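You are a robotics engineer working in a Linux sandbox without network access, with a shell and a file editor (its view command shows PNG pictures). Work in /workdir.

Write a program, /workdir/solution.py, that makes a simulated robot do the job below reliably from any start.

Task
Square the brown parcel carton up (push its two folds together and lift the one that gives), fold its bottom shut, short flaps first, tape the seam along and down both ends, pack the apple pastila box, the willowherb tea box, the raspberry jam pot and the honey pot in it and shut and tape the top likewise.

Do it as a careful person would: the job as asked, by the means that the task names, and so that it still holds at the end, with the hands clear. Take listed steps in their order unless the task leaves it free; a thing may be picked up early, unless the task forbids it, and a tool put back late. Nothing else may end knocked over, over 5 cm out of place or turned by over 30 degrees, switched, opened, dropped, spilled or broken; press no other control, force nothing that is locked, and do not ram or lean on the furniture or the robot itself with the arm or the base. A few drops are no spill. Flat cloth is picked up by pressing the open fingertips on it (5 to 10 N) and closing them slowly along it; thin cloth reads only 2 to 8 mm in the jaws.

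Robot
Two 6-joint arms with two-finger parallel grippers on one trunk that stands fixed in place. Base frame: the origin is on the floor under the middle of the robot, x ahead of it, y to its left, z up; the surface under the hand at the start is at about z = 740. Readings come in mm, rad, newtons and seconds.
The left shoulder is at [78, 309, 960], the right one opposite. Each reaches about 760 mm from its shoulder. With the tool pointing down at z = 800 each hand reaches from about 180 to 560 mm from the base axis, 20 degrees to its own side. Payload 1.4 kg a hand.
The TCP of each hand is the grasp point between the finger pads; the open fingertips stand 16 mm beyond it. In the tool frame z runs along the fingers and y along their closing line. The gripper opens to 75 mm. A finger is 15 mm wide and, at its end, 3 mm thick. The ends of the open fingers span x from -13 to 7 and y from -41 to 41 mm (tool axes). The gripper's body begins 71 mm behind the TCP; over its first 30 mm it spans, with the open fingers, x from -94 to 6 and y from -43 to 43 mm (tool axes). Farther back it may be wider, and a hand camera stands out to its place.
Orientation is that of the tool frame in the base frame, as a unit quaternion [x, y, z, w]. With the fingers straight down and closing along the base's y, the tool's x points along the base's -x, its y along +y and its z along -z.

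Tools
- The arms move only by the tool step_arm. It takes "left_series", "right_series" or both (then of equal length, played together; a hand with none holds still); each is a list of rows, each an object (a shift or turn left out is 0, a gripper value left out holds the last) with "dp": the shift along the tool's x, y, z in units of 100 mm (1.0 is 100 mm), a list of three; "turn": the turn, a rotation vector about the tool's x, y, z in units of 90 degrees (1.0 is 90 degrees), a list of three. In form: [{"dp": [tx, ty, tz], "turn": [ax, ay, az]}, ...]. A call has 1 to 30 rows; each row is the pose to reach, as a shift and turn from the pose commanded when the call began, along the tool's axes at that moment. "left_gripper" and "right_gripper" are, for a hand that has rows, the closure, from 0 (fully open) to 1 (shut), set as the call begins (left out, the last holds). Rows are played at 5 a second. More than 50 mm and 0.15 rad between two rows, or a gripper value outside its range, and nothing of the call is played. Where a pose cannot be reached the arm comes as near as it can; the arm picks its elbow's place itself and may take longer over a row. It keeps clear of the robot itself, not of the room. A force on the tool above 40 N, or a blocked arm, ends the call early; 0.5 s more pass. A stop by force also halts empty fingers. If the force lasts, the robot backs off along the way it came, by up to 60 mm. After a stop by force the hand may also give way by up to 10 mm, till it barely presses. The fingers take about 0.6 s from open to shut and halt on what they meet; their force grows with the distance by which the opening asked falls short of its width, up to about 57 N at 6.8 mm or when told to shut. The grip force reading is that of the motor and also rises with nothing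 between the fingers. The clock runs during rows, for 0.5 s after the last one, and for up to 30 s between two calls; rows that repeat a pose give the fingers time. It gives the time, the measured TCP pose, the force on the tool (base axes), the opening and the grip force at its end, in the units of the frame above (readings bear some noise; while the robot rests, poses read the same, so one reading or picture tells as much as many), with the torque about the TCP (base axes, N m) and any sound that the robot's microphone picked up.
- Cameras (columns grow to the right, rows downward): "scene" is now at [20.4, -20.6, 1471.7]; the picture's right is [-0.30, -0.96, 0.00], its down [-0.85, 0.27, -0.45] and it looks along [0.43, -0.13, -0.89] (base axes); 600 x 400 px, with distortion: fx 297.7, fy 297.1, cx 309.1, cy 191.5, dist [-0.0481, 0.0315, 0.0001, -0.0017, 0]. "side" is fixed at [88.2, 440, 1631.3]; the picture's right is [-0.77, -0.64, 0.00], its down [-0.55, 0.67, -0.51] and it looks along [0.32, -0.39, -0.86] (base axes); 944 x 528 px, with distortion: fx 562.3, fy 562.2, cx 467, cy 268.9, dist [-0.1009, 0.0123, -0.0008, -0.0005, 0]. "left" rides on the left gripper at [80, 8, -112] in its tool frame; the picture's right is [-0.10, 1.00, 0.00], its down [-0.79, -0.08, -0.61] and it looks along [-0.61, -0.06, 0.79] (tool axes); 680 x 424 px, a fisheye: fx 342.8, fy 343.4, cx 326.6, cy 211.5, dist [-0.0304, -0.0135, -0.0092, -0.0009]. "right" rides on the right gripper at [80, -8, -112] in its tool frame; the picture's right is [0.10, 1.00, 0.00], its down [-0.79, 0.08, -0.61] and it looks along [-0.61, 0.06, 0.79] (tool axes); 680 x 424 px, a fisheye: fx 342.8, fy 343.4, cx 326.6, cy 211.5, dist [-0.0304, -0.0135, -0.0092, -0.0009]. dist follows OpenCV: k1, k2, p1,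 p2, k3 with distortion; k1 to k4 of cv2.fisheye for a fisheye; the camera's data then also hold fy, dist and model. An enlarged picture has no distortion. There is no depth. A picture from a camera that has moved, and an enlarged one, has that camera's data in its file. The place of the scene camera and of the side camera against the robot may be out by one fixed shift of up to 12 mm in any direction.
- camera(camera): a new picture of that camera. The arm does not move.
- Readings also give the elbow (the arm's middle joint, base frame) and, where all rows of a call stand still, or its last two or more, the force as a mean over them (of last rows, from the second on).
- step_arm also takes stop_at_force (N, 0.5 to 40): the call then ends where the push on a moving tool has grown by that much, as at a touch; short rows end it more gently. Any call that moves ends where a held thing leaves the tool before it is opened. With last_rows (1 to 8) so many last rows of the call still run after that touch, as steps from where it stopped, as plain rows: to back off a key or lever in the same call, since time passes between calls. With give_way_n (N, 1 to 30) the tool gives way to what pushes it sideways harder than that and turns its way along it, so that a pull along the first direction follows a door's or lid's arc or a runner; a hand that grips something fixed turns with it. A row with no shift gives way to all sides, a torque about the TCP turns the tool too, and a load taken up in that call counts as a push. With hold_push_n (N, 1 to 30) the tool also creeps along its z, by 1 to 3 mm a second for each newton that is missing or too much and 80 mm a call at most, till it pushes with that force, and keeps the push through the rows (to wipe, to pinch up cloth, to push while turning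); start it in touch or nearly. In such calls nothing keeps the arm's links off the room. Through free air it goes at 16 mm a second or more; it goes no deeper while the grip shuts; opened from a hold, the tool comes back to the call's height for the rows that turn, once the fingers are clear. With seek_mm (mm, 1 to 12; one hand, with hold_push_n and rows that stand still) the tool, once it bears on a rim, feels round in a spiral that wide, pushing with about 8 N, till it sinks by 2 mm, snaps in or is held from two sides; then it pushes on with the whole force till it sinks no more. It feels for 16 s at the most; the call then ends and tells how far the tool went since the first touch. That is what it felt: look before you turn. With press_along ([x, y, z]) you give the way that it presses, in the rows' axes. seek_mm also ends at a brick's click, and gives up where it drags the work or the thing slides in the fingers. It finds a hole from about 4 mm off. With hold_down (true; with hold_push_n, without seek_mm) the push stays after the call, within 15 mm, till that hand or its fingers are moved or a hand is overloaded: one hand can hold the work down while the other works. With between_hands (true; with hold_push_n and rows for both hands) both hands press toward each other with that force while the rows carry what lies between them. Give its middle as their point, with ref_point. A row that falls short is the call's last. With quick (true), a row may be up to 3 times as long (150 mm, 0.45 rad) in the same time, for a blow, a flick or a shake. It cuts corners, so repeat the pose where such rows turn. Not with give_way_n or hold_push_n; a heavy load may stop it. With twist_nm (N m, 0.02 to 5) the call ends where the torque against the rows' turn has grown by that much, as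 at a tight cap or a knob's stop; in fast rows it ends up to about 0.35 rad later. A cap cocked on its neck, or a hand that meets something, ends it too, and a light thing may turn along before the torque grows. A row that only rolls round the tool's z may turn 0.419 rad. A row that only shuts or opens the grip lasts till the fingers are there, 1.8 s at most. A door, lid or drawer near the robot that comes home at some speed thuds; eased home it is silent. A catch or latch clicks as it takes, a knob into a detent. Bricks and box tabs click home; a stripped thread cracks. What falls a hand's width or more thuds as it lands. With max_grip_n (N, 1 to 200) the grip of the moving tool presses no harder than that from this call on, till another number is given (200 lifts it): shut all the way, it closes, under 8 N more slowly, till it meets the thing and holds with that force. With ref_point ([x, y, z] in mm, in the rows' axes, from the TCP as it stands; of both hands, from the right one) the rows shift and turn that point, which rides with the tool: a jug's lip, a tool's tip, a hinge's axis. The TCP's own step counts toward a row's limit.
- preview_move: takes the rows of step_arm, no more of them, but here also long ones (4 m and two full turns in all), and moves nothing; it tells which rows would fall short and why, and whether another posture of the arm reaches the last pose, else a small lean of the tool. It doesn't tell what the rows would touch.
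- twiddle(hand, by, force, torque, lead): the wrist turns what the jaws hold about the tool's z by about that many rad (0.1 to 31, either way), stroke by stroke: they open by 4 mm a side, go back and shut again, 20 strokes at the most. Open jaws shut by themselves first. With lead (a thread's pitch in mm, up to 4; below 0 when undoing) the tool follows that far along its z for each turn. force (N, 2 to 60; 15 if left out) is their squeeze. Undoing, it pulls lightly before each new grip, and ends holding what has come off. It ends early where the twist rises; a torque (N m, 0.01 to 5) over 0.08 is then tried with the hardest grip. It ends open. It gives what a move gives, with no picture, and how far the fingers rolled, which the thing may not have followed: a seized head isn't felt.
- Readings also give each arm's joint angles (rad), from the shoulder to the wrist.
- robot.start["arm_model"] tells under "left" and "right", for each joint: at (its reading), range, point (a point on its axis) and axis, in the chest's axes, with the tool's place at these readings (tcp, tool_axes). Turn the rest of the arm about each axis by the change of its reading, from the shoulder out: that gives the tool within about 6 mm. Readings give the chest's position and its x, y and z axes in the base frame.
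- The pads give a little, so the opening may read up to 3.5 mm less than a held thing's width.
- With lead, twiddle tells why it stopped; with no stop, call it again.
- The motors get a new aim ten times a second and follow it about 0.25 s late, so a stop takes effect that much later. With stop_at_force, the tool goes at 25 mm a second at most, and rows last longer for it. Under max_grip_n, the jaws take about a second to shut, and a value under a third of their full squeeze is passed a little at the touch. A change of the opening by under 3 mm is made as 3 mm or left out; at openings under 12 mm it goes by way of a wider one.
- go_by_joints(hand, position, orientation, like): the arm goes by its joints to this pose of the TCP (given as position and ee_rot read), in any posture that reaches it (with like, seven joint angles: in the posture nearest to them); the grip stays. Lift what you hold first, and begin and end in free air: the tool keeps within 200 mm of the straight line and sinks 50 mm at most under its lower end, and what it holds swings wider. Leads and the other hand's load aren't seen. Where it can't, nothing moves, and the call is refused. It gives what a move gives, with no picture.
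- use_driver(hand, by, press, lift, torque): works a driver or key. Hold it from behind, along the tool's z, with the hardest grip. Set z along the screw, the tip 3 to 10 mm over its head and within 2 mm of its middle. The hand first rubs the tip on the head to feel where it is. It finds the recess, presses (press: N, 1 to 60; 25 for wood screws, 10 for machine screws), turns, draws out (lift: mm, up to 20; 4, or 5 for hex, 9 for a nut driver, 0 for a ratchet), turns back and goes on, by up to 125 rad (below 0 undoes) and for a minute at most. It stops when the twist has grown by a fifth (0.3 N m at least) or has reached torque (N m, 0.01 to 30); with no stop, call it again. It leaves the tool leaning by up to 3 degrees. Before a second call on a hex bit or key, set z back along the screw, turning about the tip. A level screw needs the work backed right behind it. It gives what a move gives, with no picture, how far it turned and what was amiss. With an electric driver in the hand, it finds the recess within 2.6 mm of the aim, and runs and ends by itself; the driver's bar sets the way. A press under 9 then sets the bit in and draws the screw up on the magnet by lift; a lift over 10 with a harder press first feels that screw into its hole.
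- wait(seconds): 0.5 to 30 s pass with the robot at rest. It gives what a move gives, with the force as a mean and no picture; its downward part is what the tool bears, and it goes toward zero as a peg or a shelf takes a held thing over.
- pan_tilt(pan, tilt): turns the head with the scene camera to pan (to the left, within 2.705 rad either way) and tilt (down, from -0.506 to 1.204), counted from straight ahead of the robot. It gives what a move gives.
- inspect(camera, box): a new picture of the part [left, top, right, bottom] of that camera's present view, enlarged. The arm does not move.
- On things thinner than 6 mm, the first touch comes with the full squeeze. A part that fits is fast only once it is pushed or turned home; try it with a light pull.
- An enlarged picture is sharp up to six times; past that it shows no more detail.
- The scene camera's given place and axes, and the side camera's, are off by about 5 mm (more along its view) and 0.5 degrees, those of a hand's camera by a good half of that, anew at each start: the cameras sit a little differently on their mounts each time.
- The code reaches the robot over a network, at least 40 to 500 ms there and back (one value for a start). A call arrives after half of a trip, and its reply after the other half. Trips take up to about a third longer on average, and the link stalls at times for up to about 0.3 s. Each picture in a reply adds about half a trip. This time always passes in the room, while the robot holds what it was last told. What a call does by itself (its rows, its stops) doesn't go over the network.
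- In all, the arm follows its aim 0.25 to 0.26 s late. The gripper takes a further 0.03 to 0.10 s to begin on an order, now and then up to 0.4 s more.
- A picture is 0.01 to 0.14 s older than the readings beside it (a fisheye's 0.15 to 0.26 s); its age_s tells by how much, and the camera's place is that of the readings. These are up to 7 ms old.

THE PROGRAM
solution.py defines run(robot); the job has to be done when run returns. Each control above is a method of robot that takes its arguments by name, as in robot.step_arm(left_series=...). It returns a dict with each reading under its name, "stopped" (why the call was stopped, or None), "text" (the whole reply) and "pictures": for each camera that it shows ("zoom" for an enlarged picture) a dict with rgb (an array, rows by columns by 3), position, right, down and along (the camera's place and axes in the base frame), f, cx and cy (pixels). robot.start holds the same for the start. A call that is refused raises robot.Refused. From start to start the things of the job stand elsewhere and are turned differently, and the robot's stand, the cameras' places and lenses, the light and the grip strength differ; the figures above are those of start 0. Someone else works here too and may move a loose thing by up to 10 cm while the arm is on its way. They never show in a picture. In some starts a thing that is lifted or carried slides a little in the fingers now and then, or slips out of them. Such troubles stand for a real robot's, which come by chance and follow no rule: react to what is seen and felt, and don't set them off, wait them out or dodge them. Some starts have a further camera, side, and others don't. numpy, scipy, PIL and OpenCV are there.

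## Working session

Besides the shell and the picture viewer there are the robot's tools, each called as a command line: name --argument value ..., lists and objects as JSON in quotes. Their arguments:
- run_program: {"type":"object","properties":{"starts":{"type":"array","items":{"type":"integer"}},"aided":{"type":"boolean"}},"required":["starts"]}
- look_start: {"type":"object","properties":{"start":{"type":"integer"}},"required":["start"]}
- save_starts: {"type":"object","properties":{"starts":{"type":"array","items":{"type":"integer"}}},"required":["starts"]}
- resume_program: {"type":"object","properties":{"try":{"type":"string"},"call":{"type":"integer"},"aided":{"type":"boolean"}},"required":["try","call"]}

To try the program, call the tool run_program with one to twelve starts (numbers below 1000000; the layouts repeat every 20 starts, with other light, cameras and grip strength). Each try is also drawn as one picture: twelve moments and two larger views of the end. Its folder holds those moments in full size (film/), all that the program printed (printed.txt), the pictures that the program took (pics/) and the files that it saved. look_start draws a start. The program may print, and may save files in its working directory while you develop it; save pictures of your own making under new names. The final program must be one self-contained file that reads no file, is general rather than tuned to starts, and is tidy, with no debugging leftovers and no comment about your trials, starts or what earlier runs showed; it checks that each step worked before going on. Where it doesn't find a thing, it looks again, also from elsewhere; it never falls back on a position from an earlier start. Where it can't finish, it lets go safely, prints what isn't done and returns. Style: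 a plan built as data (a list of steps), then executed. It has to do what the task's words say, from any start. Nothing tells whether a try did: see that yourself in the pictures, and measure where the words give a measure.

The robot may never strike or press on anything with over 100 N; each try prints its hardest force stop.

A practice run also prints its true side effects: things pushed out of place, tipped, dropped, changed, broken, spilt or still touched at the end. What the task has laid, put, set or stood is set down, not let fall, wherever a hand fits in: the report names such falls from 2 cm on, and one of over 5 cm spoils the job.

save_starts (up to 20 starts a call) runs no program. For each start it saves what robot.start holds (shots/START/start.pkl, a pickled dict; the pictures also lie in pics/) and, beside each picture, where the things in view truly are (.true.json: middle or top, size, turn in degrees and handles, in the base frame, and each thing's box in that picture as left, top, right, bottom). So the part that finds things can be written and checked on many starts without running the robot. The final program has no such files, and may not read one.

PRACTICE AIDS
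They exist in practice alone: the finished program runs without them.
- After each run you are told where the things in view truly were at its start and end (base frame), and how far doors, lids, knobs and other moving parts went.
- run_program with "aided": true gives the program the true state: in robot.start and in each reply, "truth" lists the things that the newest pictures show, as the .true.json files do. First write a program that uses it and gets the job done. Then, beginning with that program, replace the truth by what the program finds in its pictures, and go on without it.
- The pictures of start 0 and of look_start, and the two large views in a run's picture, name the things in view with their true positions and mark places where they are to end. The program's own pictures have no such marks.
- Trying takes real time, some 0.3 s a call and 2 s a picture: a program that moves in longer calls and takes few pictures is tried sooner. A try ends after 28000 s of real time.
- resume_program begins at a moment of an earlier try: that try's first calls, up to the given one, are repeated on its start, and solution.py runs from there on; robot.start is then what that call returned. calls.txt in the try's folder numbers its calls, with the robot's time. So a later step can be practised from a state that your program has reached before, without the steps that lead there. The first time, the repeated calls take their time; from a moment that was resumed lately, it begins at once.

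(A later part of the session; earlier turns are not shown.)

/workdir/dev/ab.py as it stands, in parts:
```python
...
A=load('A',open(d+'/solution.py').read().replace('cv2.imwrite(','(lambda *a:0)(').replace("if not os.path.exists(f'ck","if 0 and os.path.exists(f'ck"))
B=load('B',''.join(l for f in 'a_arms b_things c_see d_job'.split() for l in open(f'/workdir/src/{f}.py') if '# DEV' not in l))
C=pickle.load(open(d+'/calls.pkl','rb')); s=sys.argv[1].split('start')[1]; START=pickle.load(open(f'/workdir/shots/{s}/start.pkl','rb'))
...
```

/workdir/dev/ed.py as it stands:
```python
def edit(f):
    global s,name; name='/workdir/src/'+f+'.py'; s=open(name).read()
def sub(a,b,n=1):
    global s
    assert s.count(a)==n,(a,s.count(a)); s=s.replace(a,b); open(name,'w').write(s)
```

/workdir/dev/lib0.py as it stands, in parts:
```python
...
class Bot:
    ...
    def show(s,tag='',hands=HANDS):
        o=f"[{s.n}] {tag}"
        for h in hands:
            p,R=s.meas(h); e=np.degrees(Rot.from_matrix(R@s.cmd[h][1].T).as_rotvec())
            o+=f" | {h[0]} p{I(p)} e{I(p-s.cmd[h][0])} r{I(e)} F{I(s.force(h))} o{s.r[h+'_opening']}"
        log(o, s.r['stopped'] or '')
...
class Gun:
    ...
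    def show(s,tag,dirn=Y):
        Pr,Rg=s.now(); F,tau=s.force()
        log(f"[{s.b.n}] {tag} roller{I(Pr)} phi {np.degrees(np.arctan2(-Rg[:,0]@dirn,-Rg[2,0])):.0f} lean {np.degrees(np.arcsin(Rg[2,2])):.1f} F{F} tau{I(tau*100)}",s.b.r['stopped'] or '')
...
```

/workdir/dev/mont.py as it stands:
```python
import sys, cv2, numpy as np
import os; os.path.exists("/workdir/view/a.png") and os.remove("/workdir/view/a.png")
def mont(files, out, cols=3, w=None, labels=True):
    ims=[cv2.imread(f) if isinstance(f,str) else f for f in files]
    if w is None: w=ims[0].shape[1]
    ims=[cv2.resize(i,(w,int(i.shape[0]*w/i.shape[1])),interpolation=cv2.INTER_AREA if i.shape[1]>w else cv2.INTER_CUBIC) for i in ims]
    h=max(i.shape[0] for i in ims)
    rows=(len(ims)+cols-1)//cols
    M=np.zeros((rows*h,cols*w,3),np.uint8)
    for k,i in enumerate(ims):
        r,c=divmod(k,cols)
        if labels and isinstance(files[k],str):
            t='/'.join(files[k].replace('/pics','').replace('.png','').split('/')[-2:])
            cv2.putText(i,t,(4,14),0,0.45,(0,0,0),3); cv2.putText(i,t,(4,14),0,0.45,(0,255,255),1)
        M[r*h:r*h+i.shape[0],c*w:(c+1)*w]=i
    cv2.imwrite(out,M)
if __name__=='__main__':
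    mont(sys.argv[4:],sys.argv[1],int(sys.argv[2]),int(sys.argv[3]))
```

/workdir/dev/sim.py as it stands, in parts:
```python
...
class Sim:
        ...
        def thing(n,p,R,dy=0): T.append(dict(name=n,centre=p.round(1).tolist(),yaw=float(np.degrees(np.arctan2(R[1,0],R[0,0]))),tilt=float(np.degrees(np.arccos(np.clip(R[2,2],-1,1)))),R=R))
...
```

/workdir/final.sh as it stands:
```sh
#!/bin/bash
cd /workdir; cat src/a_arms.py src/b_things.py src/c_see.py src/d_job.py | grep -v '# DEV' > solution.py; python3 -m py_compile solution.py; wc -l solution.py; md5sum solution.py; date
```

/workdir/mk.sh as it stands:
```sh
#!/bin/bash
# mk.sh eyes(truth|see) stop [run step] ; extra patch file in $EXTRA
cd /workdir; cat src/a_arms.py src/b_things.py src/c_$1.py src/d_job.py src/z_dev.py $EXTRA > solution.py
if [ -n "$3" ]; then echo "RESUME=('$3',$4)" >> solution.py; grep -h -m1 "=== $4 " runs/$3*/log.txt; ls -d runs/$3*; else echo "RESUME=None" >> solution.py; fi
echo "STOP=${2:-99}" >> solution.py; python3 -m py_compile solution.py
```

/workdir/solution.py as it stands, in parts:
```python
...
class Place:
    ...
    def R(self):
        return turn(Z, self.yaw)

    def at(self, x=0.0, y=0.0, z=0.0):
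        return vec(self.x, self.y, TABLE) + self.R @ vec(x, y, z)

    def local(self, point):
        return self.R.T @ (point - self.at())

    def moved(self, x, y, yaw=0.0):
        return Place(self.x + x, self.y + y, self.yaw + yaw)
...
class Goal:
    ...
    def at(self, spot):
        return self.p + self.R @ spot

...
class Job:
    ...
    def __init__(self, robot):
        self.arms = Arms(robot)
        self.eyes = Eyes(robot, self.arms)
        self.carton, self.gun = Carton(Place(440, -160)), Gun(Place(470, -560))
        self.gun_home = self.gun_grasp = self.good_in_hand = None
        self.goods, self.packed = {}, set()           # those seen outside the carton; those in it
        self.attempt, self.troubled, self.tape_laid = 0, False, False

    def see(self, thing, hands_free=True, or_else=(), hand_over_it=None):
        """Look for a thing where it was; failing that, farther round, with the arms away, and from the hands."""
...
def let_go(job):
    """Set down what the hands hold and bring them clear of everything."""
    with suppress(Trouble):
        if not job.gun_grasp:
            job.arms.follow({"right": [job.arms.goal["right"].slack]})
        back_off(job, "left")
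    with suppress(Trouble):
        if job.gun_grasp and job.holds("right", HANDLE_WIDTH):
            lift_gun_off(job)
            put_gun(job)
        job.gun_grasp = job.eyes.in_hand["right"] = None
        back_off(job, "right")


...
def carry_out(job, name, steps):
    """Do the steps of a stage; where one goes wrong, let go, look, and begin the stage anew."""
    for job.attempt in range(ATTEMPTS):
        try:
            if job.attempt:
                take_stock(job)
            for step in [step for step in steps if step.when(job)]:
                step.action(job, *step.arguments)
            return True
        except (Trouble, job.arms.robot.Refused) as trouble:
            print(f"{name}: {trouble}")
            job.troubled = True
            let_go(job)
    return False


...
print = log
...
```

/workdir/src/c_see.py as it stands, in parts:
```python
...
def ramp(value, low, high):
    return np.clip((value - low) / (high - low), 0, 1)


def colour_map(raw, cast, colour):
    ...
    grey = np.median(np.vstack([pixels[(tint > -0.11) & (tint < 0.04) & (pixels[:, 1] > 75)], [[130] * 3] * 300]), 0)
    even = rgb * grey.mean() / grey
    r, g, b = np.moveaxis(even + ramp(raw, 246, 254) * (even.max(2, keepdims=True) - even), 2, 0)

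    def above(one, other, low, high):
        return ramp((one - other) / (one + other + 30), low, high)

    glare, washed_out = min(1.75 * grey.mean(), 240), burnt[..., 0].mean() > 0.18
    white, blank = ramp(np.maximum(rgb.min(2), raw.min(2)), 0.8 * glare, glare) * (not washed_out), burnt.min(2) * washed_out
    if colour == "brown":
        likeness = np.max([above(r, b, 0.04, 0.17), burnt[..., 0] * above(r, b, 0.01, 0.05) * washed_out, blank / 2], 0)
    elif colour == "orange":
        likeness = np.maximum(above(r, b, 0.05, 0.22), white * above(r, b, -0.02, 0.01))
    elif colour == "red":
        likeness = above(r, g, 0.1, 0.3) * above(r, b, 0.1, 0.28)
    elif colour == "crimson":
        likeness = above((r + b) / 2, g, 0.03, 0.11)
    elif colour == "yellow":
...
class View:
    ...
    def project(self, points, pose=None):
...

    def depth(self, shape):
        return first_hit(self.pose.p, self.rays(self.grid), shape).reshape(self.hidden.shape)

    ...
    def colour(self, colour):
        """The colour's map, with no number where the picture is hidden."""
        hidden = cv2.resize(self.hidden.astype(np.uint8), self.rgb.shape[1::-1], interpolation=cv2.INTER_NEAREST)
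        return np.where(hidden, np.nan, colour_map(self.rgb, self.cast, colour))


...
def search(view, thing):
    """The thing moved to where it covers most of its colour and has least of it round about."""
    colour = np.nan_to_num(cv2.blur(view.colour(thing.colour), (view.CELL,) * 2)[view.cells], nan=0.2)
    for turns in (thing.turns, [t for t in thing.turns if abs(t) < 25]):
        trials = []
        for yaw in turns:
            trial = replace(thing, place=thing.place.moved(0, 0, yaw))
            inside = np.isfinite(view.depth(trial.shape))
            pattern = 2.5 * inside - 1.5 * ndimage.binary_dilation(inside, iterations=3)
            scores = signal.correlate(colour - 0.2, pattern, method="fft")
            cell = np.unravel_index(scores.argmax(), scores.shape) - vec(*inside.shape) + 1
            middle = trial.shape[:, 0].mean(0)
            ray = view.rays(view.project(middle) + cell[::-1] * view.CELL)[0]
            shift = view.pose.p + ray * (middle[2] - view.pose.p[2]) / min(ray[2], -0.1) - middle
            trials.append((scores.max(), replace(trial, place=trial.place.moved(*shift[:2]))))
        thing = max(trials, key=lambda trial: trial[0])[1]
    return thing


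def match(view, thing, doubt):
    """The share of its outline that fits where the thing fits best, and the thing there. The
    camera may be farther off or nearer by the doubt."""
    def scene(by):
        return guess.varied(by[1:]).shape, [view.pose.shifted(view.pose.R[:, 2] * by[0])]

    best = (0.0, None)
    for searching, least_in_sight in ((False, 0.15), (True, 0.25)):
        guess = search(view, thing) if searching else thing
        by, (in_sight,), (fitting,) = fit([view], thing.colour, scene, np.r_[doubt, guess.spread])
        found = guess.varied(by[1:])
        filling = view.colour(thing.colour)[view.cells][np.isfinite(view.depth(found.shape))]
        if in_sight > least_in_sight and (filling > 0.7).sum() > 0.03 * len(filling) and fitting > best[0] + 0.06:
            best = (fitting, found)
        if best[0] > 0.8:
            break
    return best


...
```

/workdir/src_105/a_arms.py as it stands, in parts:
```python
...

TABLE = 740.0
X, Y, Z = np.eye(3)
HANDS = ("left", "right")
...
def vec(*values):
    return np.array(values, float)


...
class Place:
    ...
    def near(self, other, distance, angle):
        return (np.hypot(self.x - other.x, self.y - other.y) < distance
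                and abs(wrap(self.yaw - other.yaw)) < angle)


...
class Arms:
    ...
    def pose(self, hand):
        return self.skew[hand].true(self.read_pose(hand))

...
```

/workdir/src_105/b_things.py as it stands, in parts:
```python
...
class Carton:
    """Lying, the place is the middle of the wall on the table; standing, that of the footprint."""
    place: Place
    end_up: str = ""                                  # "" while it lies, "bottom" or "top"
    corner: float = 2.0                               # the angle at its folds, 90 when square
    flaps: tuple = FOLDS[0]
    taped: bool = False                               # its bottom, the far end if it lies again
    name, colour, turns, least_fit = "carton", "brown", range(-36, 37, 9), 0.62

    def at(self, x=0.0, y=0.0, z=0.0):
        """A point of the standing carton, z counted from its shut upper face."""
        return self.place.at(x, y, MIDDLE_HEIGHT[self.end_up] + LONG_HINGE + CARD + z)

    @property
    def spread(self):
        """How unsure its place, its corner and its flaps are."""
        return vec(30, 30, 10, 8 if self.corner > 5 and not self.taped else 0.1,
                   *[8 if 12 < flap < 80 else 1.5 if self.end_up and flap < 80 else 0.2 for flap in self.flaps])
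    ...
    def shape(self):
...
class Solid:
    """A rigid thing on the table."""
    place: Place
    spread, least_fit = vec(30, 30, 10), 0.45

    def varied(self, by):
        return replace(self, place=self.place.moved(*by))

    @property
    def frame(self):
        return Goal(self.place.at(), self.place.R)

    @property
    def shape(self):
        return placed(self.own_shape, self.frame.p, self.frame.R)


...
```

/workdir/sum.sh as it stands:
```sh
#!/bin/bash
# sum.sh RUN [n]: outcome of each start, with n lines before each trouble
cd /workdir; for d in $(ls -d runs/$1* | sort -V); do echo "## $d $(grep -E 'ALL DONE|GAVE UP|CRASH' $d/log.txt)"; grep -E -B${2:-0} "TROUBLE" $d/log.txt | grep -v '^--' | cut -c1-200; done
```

```bash
cd /workdir && grep -n "see \|TROUBLE\|===" runs/117_start2070/log.txt | cut -c1-170 | head -90
```

```text
1:=== 0 @0 look_around t=0 cpu=1
3:[4] . see carton (438,-140,11) err(-1,-3,0) k2 f(0,0,0,0) 0.9/0.64 0.8/0.10
23:[40] . see carton (438,-140,11) err(-1,-3,0) k2 f(0,0,0,0) 0.9/0.68 0.8/0.11
24:=== 1 @41 lay_gun t=87 cpu=7
25:[42] . see tape gun NONE 1.0/0.31 1.0/0.40
26:[43] . see tape gun (467,-565,7) err(-8,-8,-1) 1.0/0.47 1.0/0.24
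28:[45] . see tape gun (466,-567,7) err(-9,-10,-1) 0.6/0.52 0.6/0.53
39:[56] . see tape gun (421,-609,38) err(-10,-7,-1) 1.0/0.53 1.0/0.53
40:=== 2 @56 slide_flat_carton t=114 cpu=9
42:[58] . see carton (435,-139,11) err(-4,-2,0) k2 f(0,0,0,0) 0.6/0.95
46:[62] . see carton (427,-200,0) err(-5,-3,-1) k2 f(0,0,0,0) 0.6/0.94
47:=== 3 @62 open_carton t=124 cpu=9
49:[64] . see carton (427,-199,0) err(-5,-2,-1) k2 f(0,0,0,0) 0.8/0.77 0.8/0.77
61:[76] . see carton (409,-243,-2) err(-5,-4,-2) k101 f(0,0,0,0) 0.8/0.63 0.8/0.63
62:=== 4 @76 set_corners t=144 cpu=10
70:[85] . see carton (407,-243,-2) err(-6,-3,-2) k91 f(0,0,0,0) 0.9/0.69 0.4/0.66
71:=== 5 @85 stand_carton t=173 cpu=11
73:[87] . see carton (486,114,10) err(73,354,10) k92 f(0,0,0,0) 0.6/0.56 0.4/0.73
75:[89] . see carton NONE 0.7/0.26 0.7/0.20
76:[90] . see carton NONE 0.8/0.45 0.8/0.21
78:[92] . see carton NONE 1.0/0.26 0.6/0.33
80:[94] . see carton NONE 0.3/0.00 0.5/0.25
83:[97] . see carton NONE 0.6/0.09 0.8/0.03
85:TROUBLE square the carton up: the carton is not seen as it should be
87:[100] . see carton NONE 1.0/0.32 1.0/0.30 1.0/0.21 0.7/0.32
88:[101] . see carton NONE 1.0/0.26 0.5/0.33 1.0/0.23 1.0/0.25
90:[103] . see carton NONE 0.5/0.20 0.5/0.23 0.5/0.13 0.4/0.31
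93:[106] . see carton NONE 0.6/0.06 0.8/0.10 0.6/0.21 1.0/0.20
95:TROUBLE square the carton up: the carton is not seen as it should be
97:[109] . see carton NONE 1.0/0.36 1.0/0.36 1.0/0.19 0.6/0.41
98:[110] . see carton NONE 1.0/0.28 0.5/0.35 1.0/0.24 1.0/0.25
100:[112] . see carton (416,-249,0) err(3,-9,0) k91 f(0,0,0,0) 0.4/0.24 0.9/0.85 0.4/0.13 0.4/0.34
102:=== 5 @113 stand_carton t=254 cpu=36 retry
104:[115] . see carton (410,-245,-1) err(-3,-5,-1) k91 f(0,0,0,0) 0.5/0.56 0.5/0.43
114:[125] . see carton (434,-173,2) err(-3,-3,0) k89 f(-1,0,-1,0) 1.0/0.84
115:=== 7 @125 shift_carton t=278 cpu=36
116:=== 9 @125 fold_left_flap t=278 cpu=36
119:[128] . see carton (435,-173,2) err(-2,-3,0) k89 f(-1,0,-1,0) 0.3/0.78 0.5/0.12
127:[136] . see carton (439,-182,3) err(-4,-3,0) k87 f(56,0,0,0) 0.7/0.89
128:=== 10 @136 fold_right_flap t=301 cpu=37
136:[145] . see carton (440,-190,3) err(-5,-3,-1) k87 f(56,54,-2,0) 0.8/0.83
137:=== 11 @145 hold_short_flaps t=318 cpu=37
141:[149] . see carton (442,-185,3) err(-4,-3,0) k87 f(88,92,-1,-1) 0.8/0.87
142:=== 12 @149 fold_long_flap t=322 cpu=38
155:[163] . see carton (443,-186,3) err(-5,-3,-1) k87 f(84,87,40,-2) 1.0/0.79 1.0/0.79
156:=== 13 @163 fold_long_flap t=370 cpu=38
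167:[175] . see carton (455,-184,4) err(-5,-3,-1) k89 f(85,86,35,38) 1.0/0.88
168:=== 14 @175 make_room_for_gun t=411 cpu=38
170:[177] . see carton (455,-184,5) err(-5,-3,0) k89 f(85,86,35,39) 1.0/0.90
179:[186] . see carton (439,-182,-1) err(-5,-3,-1) k89 f(85,86,35,38) 1.0/0.87
180:=== 15 @186 take_gun t=425 cpu=39
182:[188] . see tape gun (941,-579,255) err(510,23,36) 1.0/0.46 1.0/0.26 1.0/0.46 1.0/0.26
185:TROUBLE shut and tape the bottom: the right hand is held up
194:[198] . see carton (440,-182,-1) err(-4,-3,-1) k88 f(85,86,37,34) 1.0/0.86 1.0/0.50 1.0/0.50 1.0/0.56
195:=== 7 @198 shift_carton t=451 cpu=47 retry
196:=== 14 @198 make_room_for_gun t=451 cpu=47 retry
197:=== 15 @198 take_gun t=451 cpu=47 retry
198:[199] . see tape gun (977,-612,154) err(546,-10,25) 1.0/0.31 1.0/0.23 1.0/0.20 1.0/0.26
201:TROUBLE shut and tape the bottom: the right hand is held up
209:[208] . see carton (440,-182,-1) err(-4,-3,-1) k88 f(85,86,37,34) 1.0/0.86 1.0/0.50 1.0/0.50 1.0/0.56
210:=== 7 @208 shift_carton t=475 cpu=55 retry
211:=== 14 @208 make_room_for_gun t=475 cpu=55 retry
212:=== 15 @208 take_gun t=475 cpu=55 retry
213:[209] . see tape gun NONE 1.0/0.32 1.0/0.30 1.0/0.29 1.0/0.25
214:[210] . see tape gun NONE 1.0/0.37 1.0/0.35 1.0/0.28 1.0/0.22
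216:[212] . see tape gun (1002,-637,15) err(571,-35,-24) 0.3/0.44 0.4/0.45 0.4/0.60 1.0/0.00
220:TROUBLE shut and tape the bottom: the right hand is held up
229:[222] . see carton (440,-182,-1) err(-4,-3,-1) k88 f(85,86,37,33) 1.0/0.86 1.0/0.51 1.0/0.50 0.9/0.56
230:=== 7 @222 shift_carton t=517 cpu=74 retry
231:=== 14 @222 make_room_for_gun t=517 cpu=74 retry
232:=== 15 @222 take_gun t=517 cpu=74 retry
233:[223] . see tape gun (962,-621,133) err(531,-19,4) 1.0/0.39 1.0/0.22 1.0/0.26 1.0/0.23
236:TROUBLE shut and tape the bottom: the right hand is held up
244:[232] . see carton (440,-182,-1) err(-4,-3,-1) k88 f(85,86,37,33) 1.0/0.87 1.0/0.50 1.0/0.50 1.0/0.56
245:=== 7 @232 shift_carton t=541 cpu=82 retry
246:=== 14 @232 make_room_for_gun t=541 cpu=82 retry
247:=== 15 @232 take_gun t=541 cpu=82 retry
248:[233] . see tape gun (962,-619,132) err(531,-17,3) 1.0/0.42 1.0/0.27 1.0/0.33 1.0/0.24
251:TROUBLE shut and tape the bottom: the right hand is held up
259:[242] . see carton (440,-182,-1) err(-4,-3,-1) k88 f(85,86,37,33) 1.0/0.87 1.0/0.50 1.0/0.50 1.0/0.56
260:=== 7 @242 shift_carton t=565 cpu=89 retry
261:=== 14 @242 make_room_for_gun t=565 cpu=89 retry
262:=== 15 @242 take_gun t=565 cpu=89 retry
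263:[243] . see tape gun (967,-618,137) err(536,-16,8) 1.0/0.40 1.0/0.30 1.0/0.31 1.0/0.23
266:TROUBLE shut and tape the bottom: the right hand is held up
```

```bash
cd /workdir && R=runs/117_start2070; python3 dev/mont.py view/a.png 3 480 $R/v003_scene.png $R/v087_zoom.png $R/v094_left.png $R/v209_zoom.png $R/v210_zoom.png $R/v212_right.png
```

```text
(no output)
```

View /workdir/view/a.png

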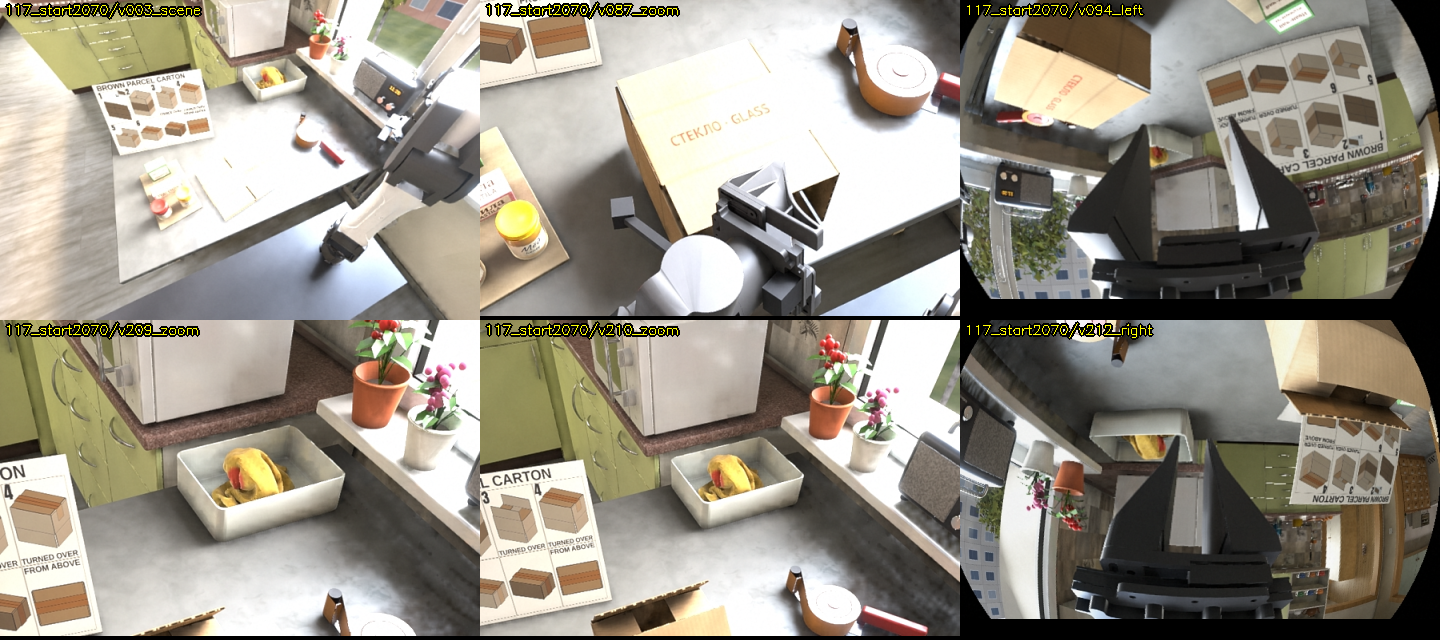

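```bash
cd /workdir && cp -r src src_117 && cat > /tmp/e.py <<'EOF'
exec(open('/workdir/dev/ed.py').read())
edit('c_see')
sub('''    def depth(self, shape):
''', '''    def on_level(self, pixels, height):
        """The points at that height which these pixels show."""
        rays = self.rays(pixels)
        return self.pose.p + rays * (height - self.pose.p[2]) / np.minimum(rays[:, 2:], -0.1)

    def depth(self, shape):
''')
sub('''    for turns in (thing.turns, [t for t in thing.turns if abs(t) < 25]):
''', '''    colour[view.on_level(view.grid, thing.shape[:, 0, 2].mean())[:, 0].reshape(colour.shape) > CLUTTER_X] = 0.2
    for turns in (thing.turns, [t for t in thing.turns if abs(t) < 25]):
''')
sub('''            ray = view.rays(view.project(middle) + cell[::-1] * view.CELL)[0]
            shift = view.pose.p + ray * (middle[2] - view.pose.p[2]) / min(ray[2], -0.1) - middle
''', '''            shift = view.on_level(view.project(middle) + cell[::-1] * view.CELL, middle[2])[0] - middle
''')
sub('''        if in_sight > least_in_sight and (filling > 0.7).sum() > 0.03 * len(filling) and fitting > best[0] + 0.06:
''', '''        likely = found.place.near(thing.place, thing.strays, 360) and (filling > 0.7).sum() > 0.03 * len(filling)
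        if likely and in_sight > least_in_sight and fitting > best[0] + 0.06:
''')
sub('''    white, blank = ramp(np.maximum(rgb.min(2), raw.min(2)), 0.8 * glare, glare) * (not washed_out), burnt.min(2) * washed_out
''', '''    white = ramp(np.maximum(rgb.min(2), raw.min(2)), 0.8 * glare, glare) * (not washed_out)
    blank = burnt.min(2) * washed_out
''')
edit('b_things')
sub('''    name, colour, turns, least_fit = "carton", "brown", range(-36, 37, 9), 0.62
''', '''    name, colour, turns, least_fit = "carton", "brown", range(-36, 37, 9), 0.62
    strays = 240                                      # how far it may be from where it is thought to be
''')
sub('''    spread, least_fit = vec(30, 30, 10), 0.45
''', '''    spread, least_fit, strays = vec(30, 30, 10), 0.45, 800
''')
edit('a_arms')
sub('''TABLE = 740.0
''', '''TABLE, CLUTTER_X = 740.0, 830.0                       # its height; where its free part ends
''')
EOF
python3 /tmp/e.py && ./mk.sh see && diff -r src src_117 | grep -c '^<'; cat dev/ab.py | head -40
```

```text
14
"""ab.py RUN_startN [r g b gain]: replays a run with its own code and does each fit again with the present src (pictures tinted by the gains)"""
import sys,os,glob,pickle,types,copy,cv2,numpy as np,tempfile,traceback
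d='/workdir/runs/'+sys.argv[1]; G=np.array([float(x) for x in sys.argv[2:5]] or [1,1,1]); os.chdir(tempfile.mkdtemp()); cv2.setNumThreads(1)
def load(n,t): m=types.ModuleType(n); sys.modules[n]=m; exec(compile(t,n,'exec'),m.__dict__); return m
A=load('A',open(d+'/solution.py').read().replace('cv2.imwrite(','(lambda *a:0)(').replace("if not os.path.exists(f'ck","if 0 and os.path.exists(f'ck"))
B=load('B',''.join(l for f in 'a_arms b_things c_see d_job'.split() for l in open(f'/workdir/src/{f}.py') if '# DEV' not in l))
C=pickle.load(open(d+'/calls.pkl','rb')); s=sys.argv[1].split('start')[1]; START=pickle.load(open(f'/workdir/shots/{s}/start.pkl','rb'))
tint=lambda im: np.where(im.min(2,keepdims=True)>250,255,np.clip(im*G,0,255)).astype(np.uint8)
CAST={c:B.colour_cast(tint(START['pictures'][c]['rgb'])) for c in ('scene','left','right')}
class End(BaseException): pass
class Robot:
    start=START; n=0
    class Refused(Exception): pass
    def __getattr__(s,name):
        if name=='dry': raise AttributeError
        def call(**kw):
            if s.n>=len(C) or C[s.n]['call']!=name: raise End
            c={'text':'',**C[s.n]}; s.n+=1
            if 'pic' in c:
                f=glob.glob(f'{d}/v{c["n"]:03d}_*.png')[0]; c['pictures']={f.split('_')[-1][:-4]:dict(c['pic'],rgb=cv2.imread(f)[...,::-1].copy(),cam=kw['camera'])}
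            return c
        return call
R=Robot(); init=A.View.__init__
def vi(self,p,*a): init(self,p,*a); self.cam=p['cam']
A.View.__init__=vi
def vb(v): w=copy.copy(v); w.__class__=B.View; w.rgb=tint(v.rgb); w.cast=CAST[v.cam]; return w
OUT=[]; FA=[]; FB=[]; am,af,at=A.match,A.fit,A.shows_tape
def match(v,t,doubt):
    a=am(v,t,doubt); b=B.match(vb(v),t,doubt); oa,ob=a[0]>t.least_fit,b[0]>t.least_fit
    if oa: FA.append(a[0]); FB.append(b[0])
    e=np.hypot(a[1].place.x-b[1].place.x,a[1].place.y-b[1].place.y) if oa and ob else 0
    if oa!=ob or e>4 or b[0]<min(a[0]-0.1,t.least_fit+0.08) and oa: OUT.append(f'{R.n}:{t.name.split()[-2:][0]}/{v.cam[0]} {a[0]:.2f}>{b[0]:.2f} {e:.0f}mm')
    return a
def fit(views,colour,scene,spread,*r):
    a=af(views,colour,scene,spread,*r)
    if r:
        b=B.fit([vb(v) for v in views],colour,scene,spread,*r)
        if len(views)>1: OUT.append('cal '+' '.join(f'{x[2][0]:.2f}/{x[2][1:9].mean():.2f}/{x[2][9:].mean():.2f}' for x in (a,b))+f' d{np.abs((a[0]-b[0])/spread).max():.1f}')
        elif a[2][0]>0.6 and (b[2][0]<0.5 or np.abs(a[0]-b[0]).max()>3): OUT.append(f'{R.n}:held {a[2][0]:.2f}>{b[2][0]:.2f}')
    return a
```

run_program --starts '[2070,60]' --aided true

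```text
start 2070: the program ran to its end; ended at 956 s after 460 calls; force stops 0; side effects: none; picture: runs/118_start2070/film.png
truly, at the start (base frame, mm): brown parcel carton middle [439.0, -137.0, 742.0], turned -79.0 degrees; apple pastila box middle [507.0, 97.0, 765.0], turned -80.0 degrees; brown parcel carton inside top [396.0, -146.0, 813.0], turned -79.0 degrees; willowherb tea box middle [590.0, 111.0, 783.0], turned -80.0 degrees; raspberry jam pot middle [413.0, 126.0, 785.0], turned -80.0 degrees; honey pot middle [428.0, 39.0, 785.0], turned -80.0 degrees; brown parcel carton left bottom flap middle [353.0, -123.0, 748.0], turned to 0.0 degrees (shut 90.0, open 0.0); brown parcel carton front bottom flap middle [355.0, -154.0, 742.0], turned to 0.0 degrees (shut 90.0, open 0.0); brown parcel carton left wall middle [434.0, -107.0, 748.0], turned to 2.0 degrees (shut 90.0, open 0.0); brown parcel carton back bottom flap middle [382.0, -291.0, 751.0], turned to 0.0 degrees (shut 90.0, open 0.0); brown parcel carton right bottom flap middle [392.0, -320.0, 744.0], turned to -0.0 degrees (shut 90.0, open 0.0); brown parcel carton back wall middle [467.0, -274.0, 751.0], turned to 178.0 degrees (shut 90.0, open 0.0); brown parcel carton left top flap middle [514.0, -91.0, 748.0], turned to 0.0 degrees (shut 90.0, open 0.0); brown parcel carton right wall middle [473.0, -304.0, 744.0], turned to 2.0 degrees (shut 90.0, open 0.0); brown parcel carton front top flap middle [524.0, -120.0, 742.0], turned to 0.0 degrees (shut 90.0, open 0.0); brown parcel carton back top flap middle [552.0, -257.0, 751.0], turned to 0.0 degrees (shut 90.0, open 0.0)
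truly, at the end (base frame, mm): brown parcel carton middle [516.0, -187.0, 792.0], turned -90.0 degrees; apple pastila box middle [409.0, -141.0, 765.0], turned -90.0 degrees; brown parcel carton inside top [445.0, -186.0, 748.0], turned -90.0 degrees; willowherb tea box middle [468.0, -130.0, 782.0], turned -100.0 degrees; raspberry jam pot middle [410.0, -244.0, 784.0], turned -57.0 degrees; honey pot middle [475.0, -242.0, 784.0], turned 123.0 degrees; radio tuning knob middle [392.0, -802.0, 946.0], turned to 0.0 degrees (shut 0.0, open 270.0); radio volume knob middle [438.0, -802.0, 946.0], turned to 0.0 degrees (shut 0.0, open 270.0); red tape gun middle [476.0, -557.0, 769.0], turned 3.0 degrees; radio middle [490.0, -854.0, 986.0], turned -180.0 degrees; brown parcel carton right wall middle [444.0, -288.0, 792.0], turned to 90.0 degrees (shut 90.0, open 0.0); brown parcel carton right top flap middle [444.0, -252.0, 839.0], turned to 90.0 degrees (shut 90.0, open 0.0)
truly, parts that move: brown parcel carton left bottom flap turns from 90 (shut) to 0 (open) degrees: 0 at the start, -0.5 to 104.1 on the way, 89.7 at the end; brown parcel carton front bottom flap turns from 90 (shut) to 0 (open) degrees: 0 at the start, -1.5 to 90.3 on the way, 90 at the end; brown parcel carton left wall turns from 90 (shut) to 0 (open) degrees: 2 at the start, 2 to 135 on the way, 90 at the end; brown parcel carton back bottom flap turns from 90 (shut) to 0 (open) degrees: 0 at the start, -2.9 to 90.3 on the way, 90 at the end; brown parcel carton right bottom flap turns from 90 (shut) to 0 (open) degrees: -0 at the start, -0 to 113.3 on the way, 89.7 at the end; brown parcel carton back wall turns from 90 (shut) to 0 (open) degrees: 178 at the start, 45 to 178 on the way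, 90 at the end; brown parcel carton left top flap turns from 90 (shut) to 0 (open) degrees: 0 at the start, -2.1 to 92 on the way, 90 at the end; brown parcel carton right wall turns from 90 (shut) to 0 (open) degrees: 2 at the start, 2 to 135 on the way, 90 at the end

start 60: the program ran to its end; ended at 1004 s after 436 calls; force stops 0; side effects: none; picture: runs/118_start60/film.png
truly, at the start (base frame, mm): brown parcel carton middle [466.0, -163.0, 742.0], turned -114.0 degrees; apple pastila box middle [515.0, 89.0, 765.0], turned -97.0 degrees; brown parcel carton inside top [425.0, -145.0, 813.0], turned -114.0 degrees; willowherb tea box middle [599.0, 78.0, 783.0], turned -97.0 degrees; raspberry jam pot middle [434.0, 144.0, 785.0], turned -97.0 degrees; honey pot middle [423.0, 57.0, 785.0], turned -97.0 degrees; brown parcel carton back bottom flap middle [330.0, -256.0, 751.0], turned to 0.0 degrees (shut 90.0, open 0.0); brown parcel carton right bottom flap middle [322.0, -285.0, 744.0], turned to -0.0 degrees (shut 90.0, open 0.0); brown parcel carton back wall middle [410.0, -291.0, 751.0], turned to 178.0 degrees (shut 90.0, open 0.0); brown parcel carton front bottom flap middle [387.0, -128.0, 742.0], turned to 0.0 degrees (shut 90.0, open 0.0); brown parcel carton left bottom flap middle [403.0, -102.0, 748.0], turned to 0.0 degrees (shut 90.0, open 0.0); brown parcel carton left wall middle [478.0, -136.0, 748.0], turned to 2.0 degrees (shut 90.0, open 0.0); brown parcel carton back top flap middle [489.0, -326.0, 751.0], turned to 0.0 degrees (shut 90.0, open 0.0); brown parcel carton front top flap middle [545.0, -198.0, 742.0], turned to 0.0 degrees (shut 90.0, open 0.0); brown parcel carton left top flap middle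 [553.0, -169.0, 748.0], turned to 0.0 degrees (shut 90.0, open 0.0); red tape gun middle [472.0, -561.0, 769.0], turned 29.0 degrees
truly, at the end (base frame, mm): brown parcel carton middle [514.0, -179.0, 792.0], turned -89.0 degrees; apple pastila box middle [407.0, -137.0, 765.0], turned -88.0 degrees; brown parcel carton inside top [442.0, -180.0, 748.0], turned -89.0 degrees; willowherb tea box middle [466.0, -124.0, 782.0], turned -92.0 degrees; raspberry jam pot middle [414.0, -237.0, 784.0], turned -77.0 degrees; honey pot middle [475.0, -237.0, 784.0], turned 103.0 degrees; radio tuning knob middle [391.0, -803.0, 946.0], turned to 0.0 degrees (shut 0.0, open 270.0); radio volume knob middle [438.0, -803.0, 946.0], turned to 0.0 degrees (shut 0.0, open 270.0); red tape gun middle [471.0, -559.0, 769.0], turned 28.0 degrees; radio middle [490.0, -854.0, 986.0], turned 180.0 degrees; brown parcel carton right wall middle [444.0, -282.0, 792.0], turned to 89.7 degrees (shut 90.0, open 0.0); brown parcel carton right top flap middle [443.0, -247.0, 839.0], turned to 90.0 degrees (shut 90.0, open 0.0)
truly, parts that move: brown parcel carton back bottom flap turns from 90 (shut) to 0 (open) degrees: 0 at the start, -3.7 to 90.3 on the way, 90 at the end; brown parcel carton right bottom flap turns from 90 (shut) to 0 (open) degrees: -0 at the start, -0 to 109.3 on the way, 89.7 at the end; brown parcel carton back wall turns from 90 (shut) to 0 (open) degrees: 178 at the start, 45 to 178 on the way, 90.3 at the end; brown parcel carton front bottom flap turns from 90 (shut) to 0 (open) degrees: 0 at the start, -0.1 to 90.4 on the way, 90 at the end; brown parcel carton left bottom flap turns from 90 (shut) to 0 (open) degrees: 0 at the start, -0.6 to 104.6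 on the way, 89.7 at the end; brown parcel carton left wall turns from 90 (shut) to 0 (open) degrees: 2 at the start, 2 to 135 on the way, 89.7 at the end; brown parcel carton back top flap turns from 90 (shut) to 0 (open) degrees: 0 at the start, -0.8 to 90.3 on the way, 90.3 at the end; brown parcel carton front top flap turns from 90 (shut) to 0 (open) degrees: 0 at the start, -1.4 to 90.3 on the way, 90.3 at the end
```

```bash
cd /workdir && ./sum.sh 118 3
```

```text
## runs/118_start60 === 48 @434 ALL DONE t=999
## runs/118_start2070 === 48 @458 ALL DONE t=952
```

View /workdir/runs/118_start60/film.png

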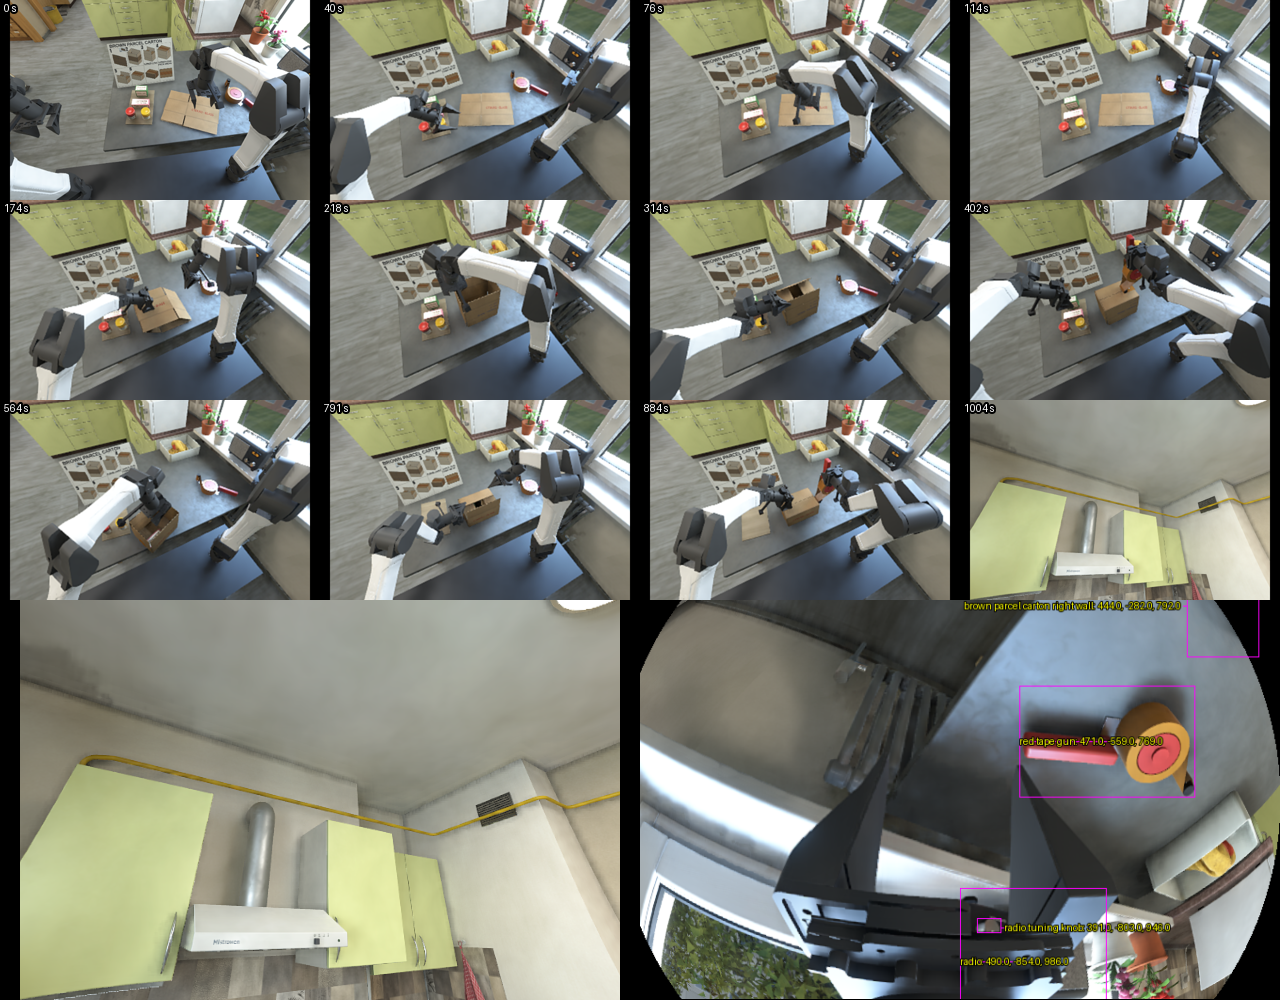

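```bash
cd /workdir && cat > /tmp/e.py <<'EOF'
exec(open('/workdir/dev/ed.py').read())
edit('d_job')
sub('''        self.attempt, self.troubled, self.tape_laid = 0, False, False
''', '''        self.attempt, self.troubled, self.tape_laid = 0, False, False
        self.troubles = (Trouble, robot.Refused)
''')
sub('''    with suppress(Trouble):
        if not job.gun_grasp:''', '''    with suppress(*job.troubles):
        if not job.gun_grasp:''')
sub('''    with suppress(Trouble):
        if job.gun_grasp and''', '''    with suppress(*job.troubles):
        if job.gun_grasp and''')
sub('''        except (Trouble, job.arms.robot.Refused) as trouble:''', '''        except job.troubles as trouble:''')
EOF
python3 /tmp/e.py && ./final.sh && awk 'length > 120 {print FILENAME": "FNR}' solution.py; grep -n -i "print\|open(\|truth\|DEV\|trial\|earlier\|debug" solution.py
python3 - <<'EOF'
import ast,re
s=open('/workdir/solution.py').read(); t=ast.parse(s)
names=set()
for n in ast.walk(t):
    if isinstance(n,(ast.FunctionDef,ast.ClassDef)): names.add(n.name)
for n in t.body:
    if isinstance(n,ast.Assign):
        for x in ast.walk(n.targets[0]):
            if isinstance(x,ast.Name): names.add(x.id)
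    if isinstance(n,(ast.Import,ast.ImportFrom)):
        for a in n.names: names.add(a.asname or a.name)
uses={}
for n in ast.walk(t):
    if isinstance(n,ast.Name) and isinstance(n.ctx,ast.Load): uses[n.id]=1
    if isinstance(n,ast.Attribute): uses['.'+n.attr]=1
meth={f.name for c in t.body if isinstance(c,ast.ClassDef) for f in c.body if isinstance(f,ast.FunctionDef)}
print('unused:',[n for n in names if (('.'+n not in uses) if n in meth else (n not in uses))])
for f in ast.walk(t):
    if isinstance(f,ast.FunctionDef):
        st={x.id for x in ast.walk(f) if isinstance(x,ast.Name) and isinstance(x.ctx,ast.Store)}|{a.arg for a in f.args.args}
        ld={x.id for x in ast.walk(f) if isinstance(x,ast.Name) and isinstance(x.ctx,ast.Load)}
        if st-ld-{'_','self'}: print(f.name, st-ld-{'_','self'})
EOF
```

```text
1770 solution.py
522a4ba541a8e0bb31ec4885eec28a73  solution.py
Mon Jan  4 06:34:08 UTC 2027
437:    """Lying, the place is the middle of the wall on the table; standing, that of the footprint."""
746:        trials = []
748:            trial = replace(thing, place=thing.place.moved(0, 0, yaw))
749:            inside = np.isfinite(view.depth(trial.shape))
753:            middle = trial.shape[:, 0].mean(0)
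755:            trials.append((scores.max(), replace(trial, place=trial.place.moved(*shift[:2]))))
756:        thing = max(trials, key=lambda trial: trial[0])[1]
843:        view, tool, trials = self.from_hand(hand), self.arms.pose(hand), []
853:            trials.append((fitting * (in_sight > 0.08) - 0.03 * len(trials), slid(by)))
854:        fitting, found = max(trials, key=lambda trial: trial[0])
1757:            print(f"{name}: {trouble}")
1768:            print("Not done: " + "; ".join(name for name, _ in PLAN[done:-1 if tidied else None]))
1770:    print("The carton is packed, shut and taped.")
unused: ['__matmul__', '__init__', 'local', 'run']
```

```bash
cd /workdir && cat > /tmp/e.py <<'EOF'
exec(open('/workdir/dev/ed.py').read())
edit('a_arms')
sub('''    def local(self, point):
        return self.R.T @ (point - self.at())

''', '')
EOF
python3 /tmp/e.py && sed -i 's/\btrials\b/guesses/g; s/\btrial\b/guess/g' src/c_see.py && ./final.sh && awk 'length > 120 {print FILENAME": "FNR}' solution.py; sed -n 741,757p solution.py; cp -r src src_119
```

```text
1767 solution.py
7fe466931f5efc64907acd7ae3ec31a8  solution.py
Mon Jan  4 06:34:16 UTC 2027
    colour[view.on_level(view.grid, thing.shape[:, 0, 2].mean())[:, 0].reshape(colour.shape) > CLUTTER_X] = 0.2
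    for turns in (thing.turns, [t for t in thing.turns if abs(t) < 25]):
        guesses = []
        for yaw in turns:
            guess = replace(thing, place=thing.place.moved(0, 0, yaw))
            inside = np.isfinite(view.depth(guess.shape))
            pattern = 2.5 * inside - 1.5 * ndimage.binary_dilation(inside, iterations=3)
            scores = signal.correlate(colour - 0.2, pattern, method="fft")
            cell = np.unravel_index(scores.argmax(), scores.shape) - vec(*inside.shape) + 1
            middle = guess.shape[:, 0].mean(0)
            shift = view.on_level(view.project(middle) + cell[::-1] * view.CELL, middle[2])[0] - middle
            guesses.append((scores.max(), replace(guess, place=guess.place.moved(*shift[:2]))))
        thing = max(guesses, key=lambda guess: guess[0])[1]
    return thing


def match(view, thing, doubt):
```

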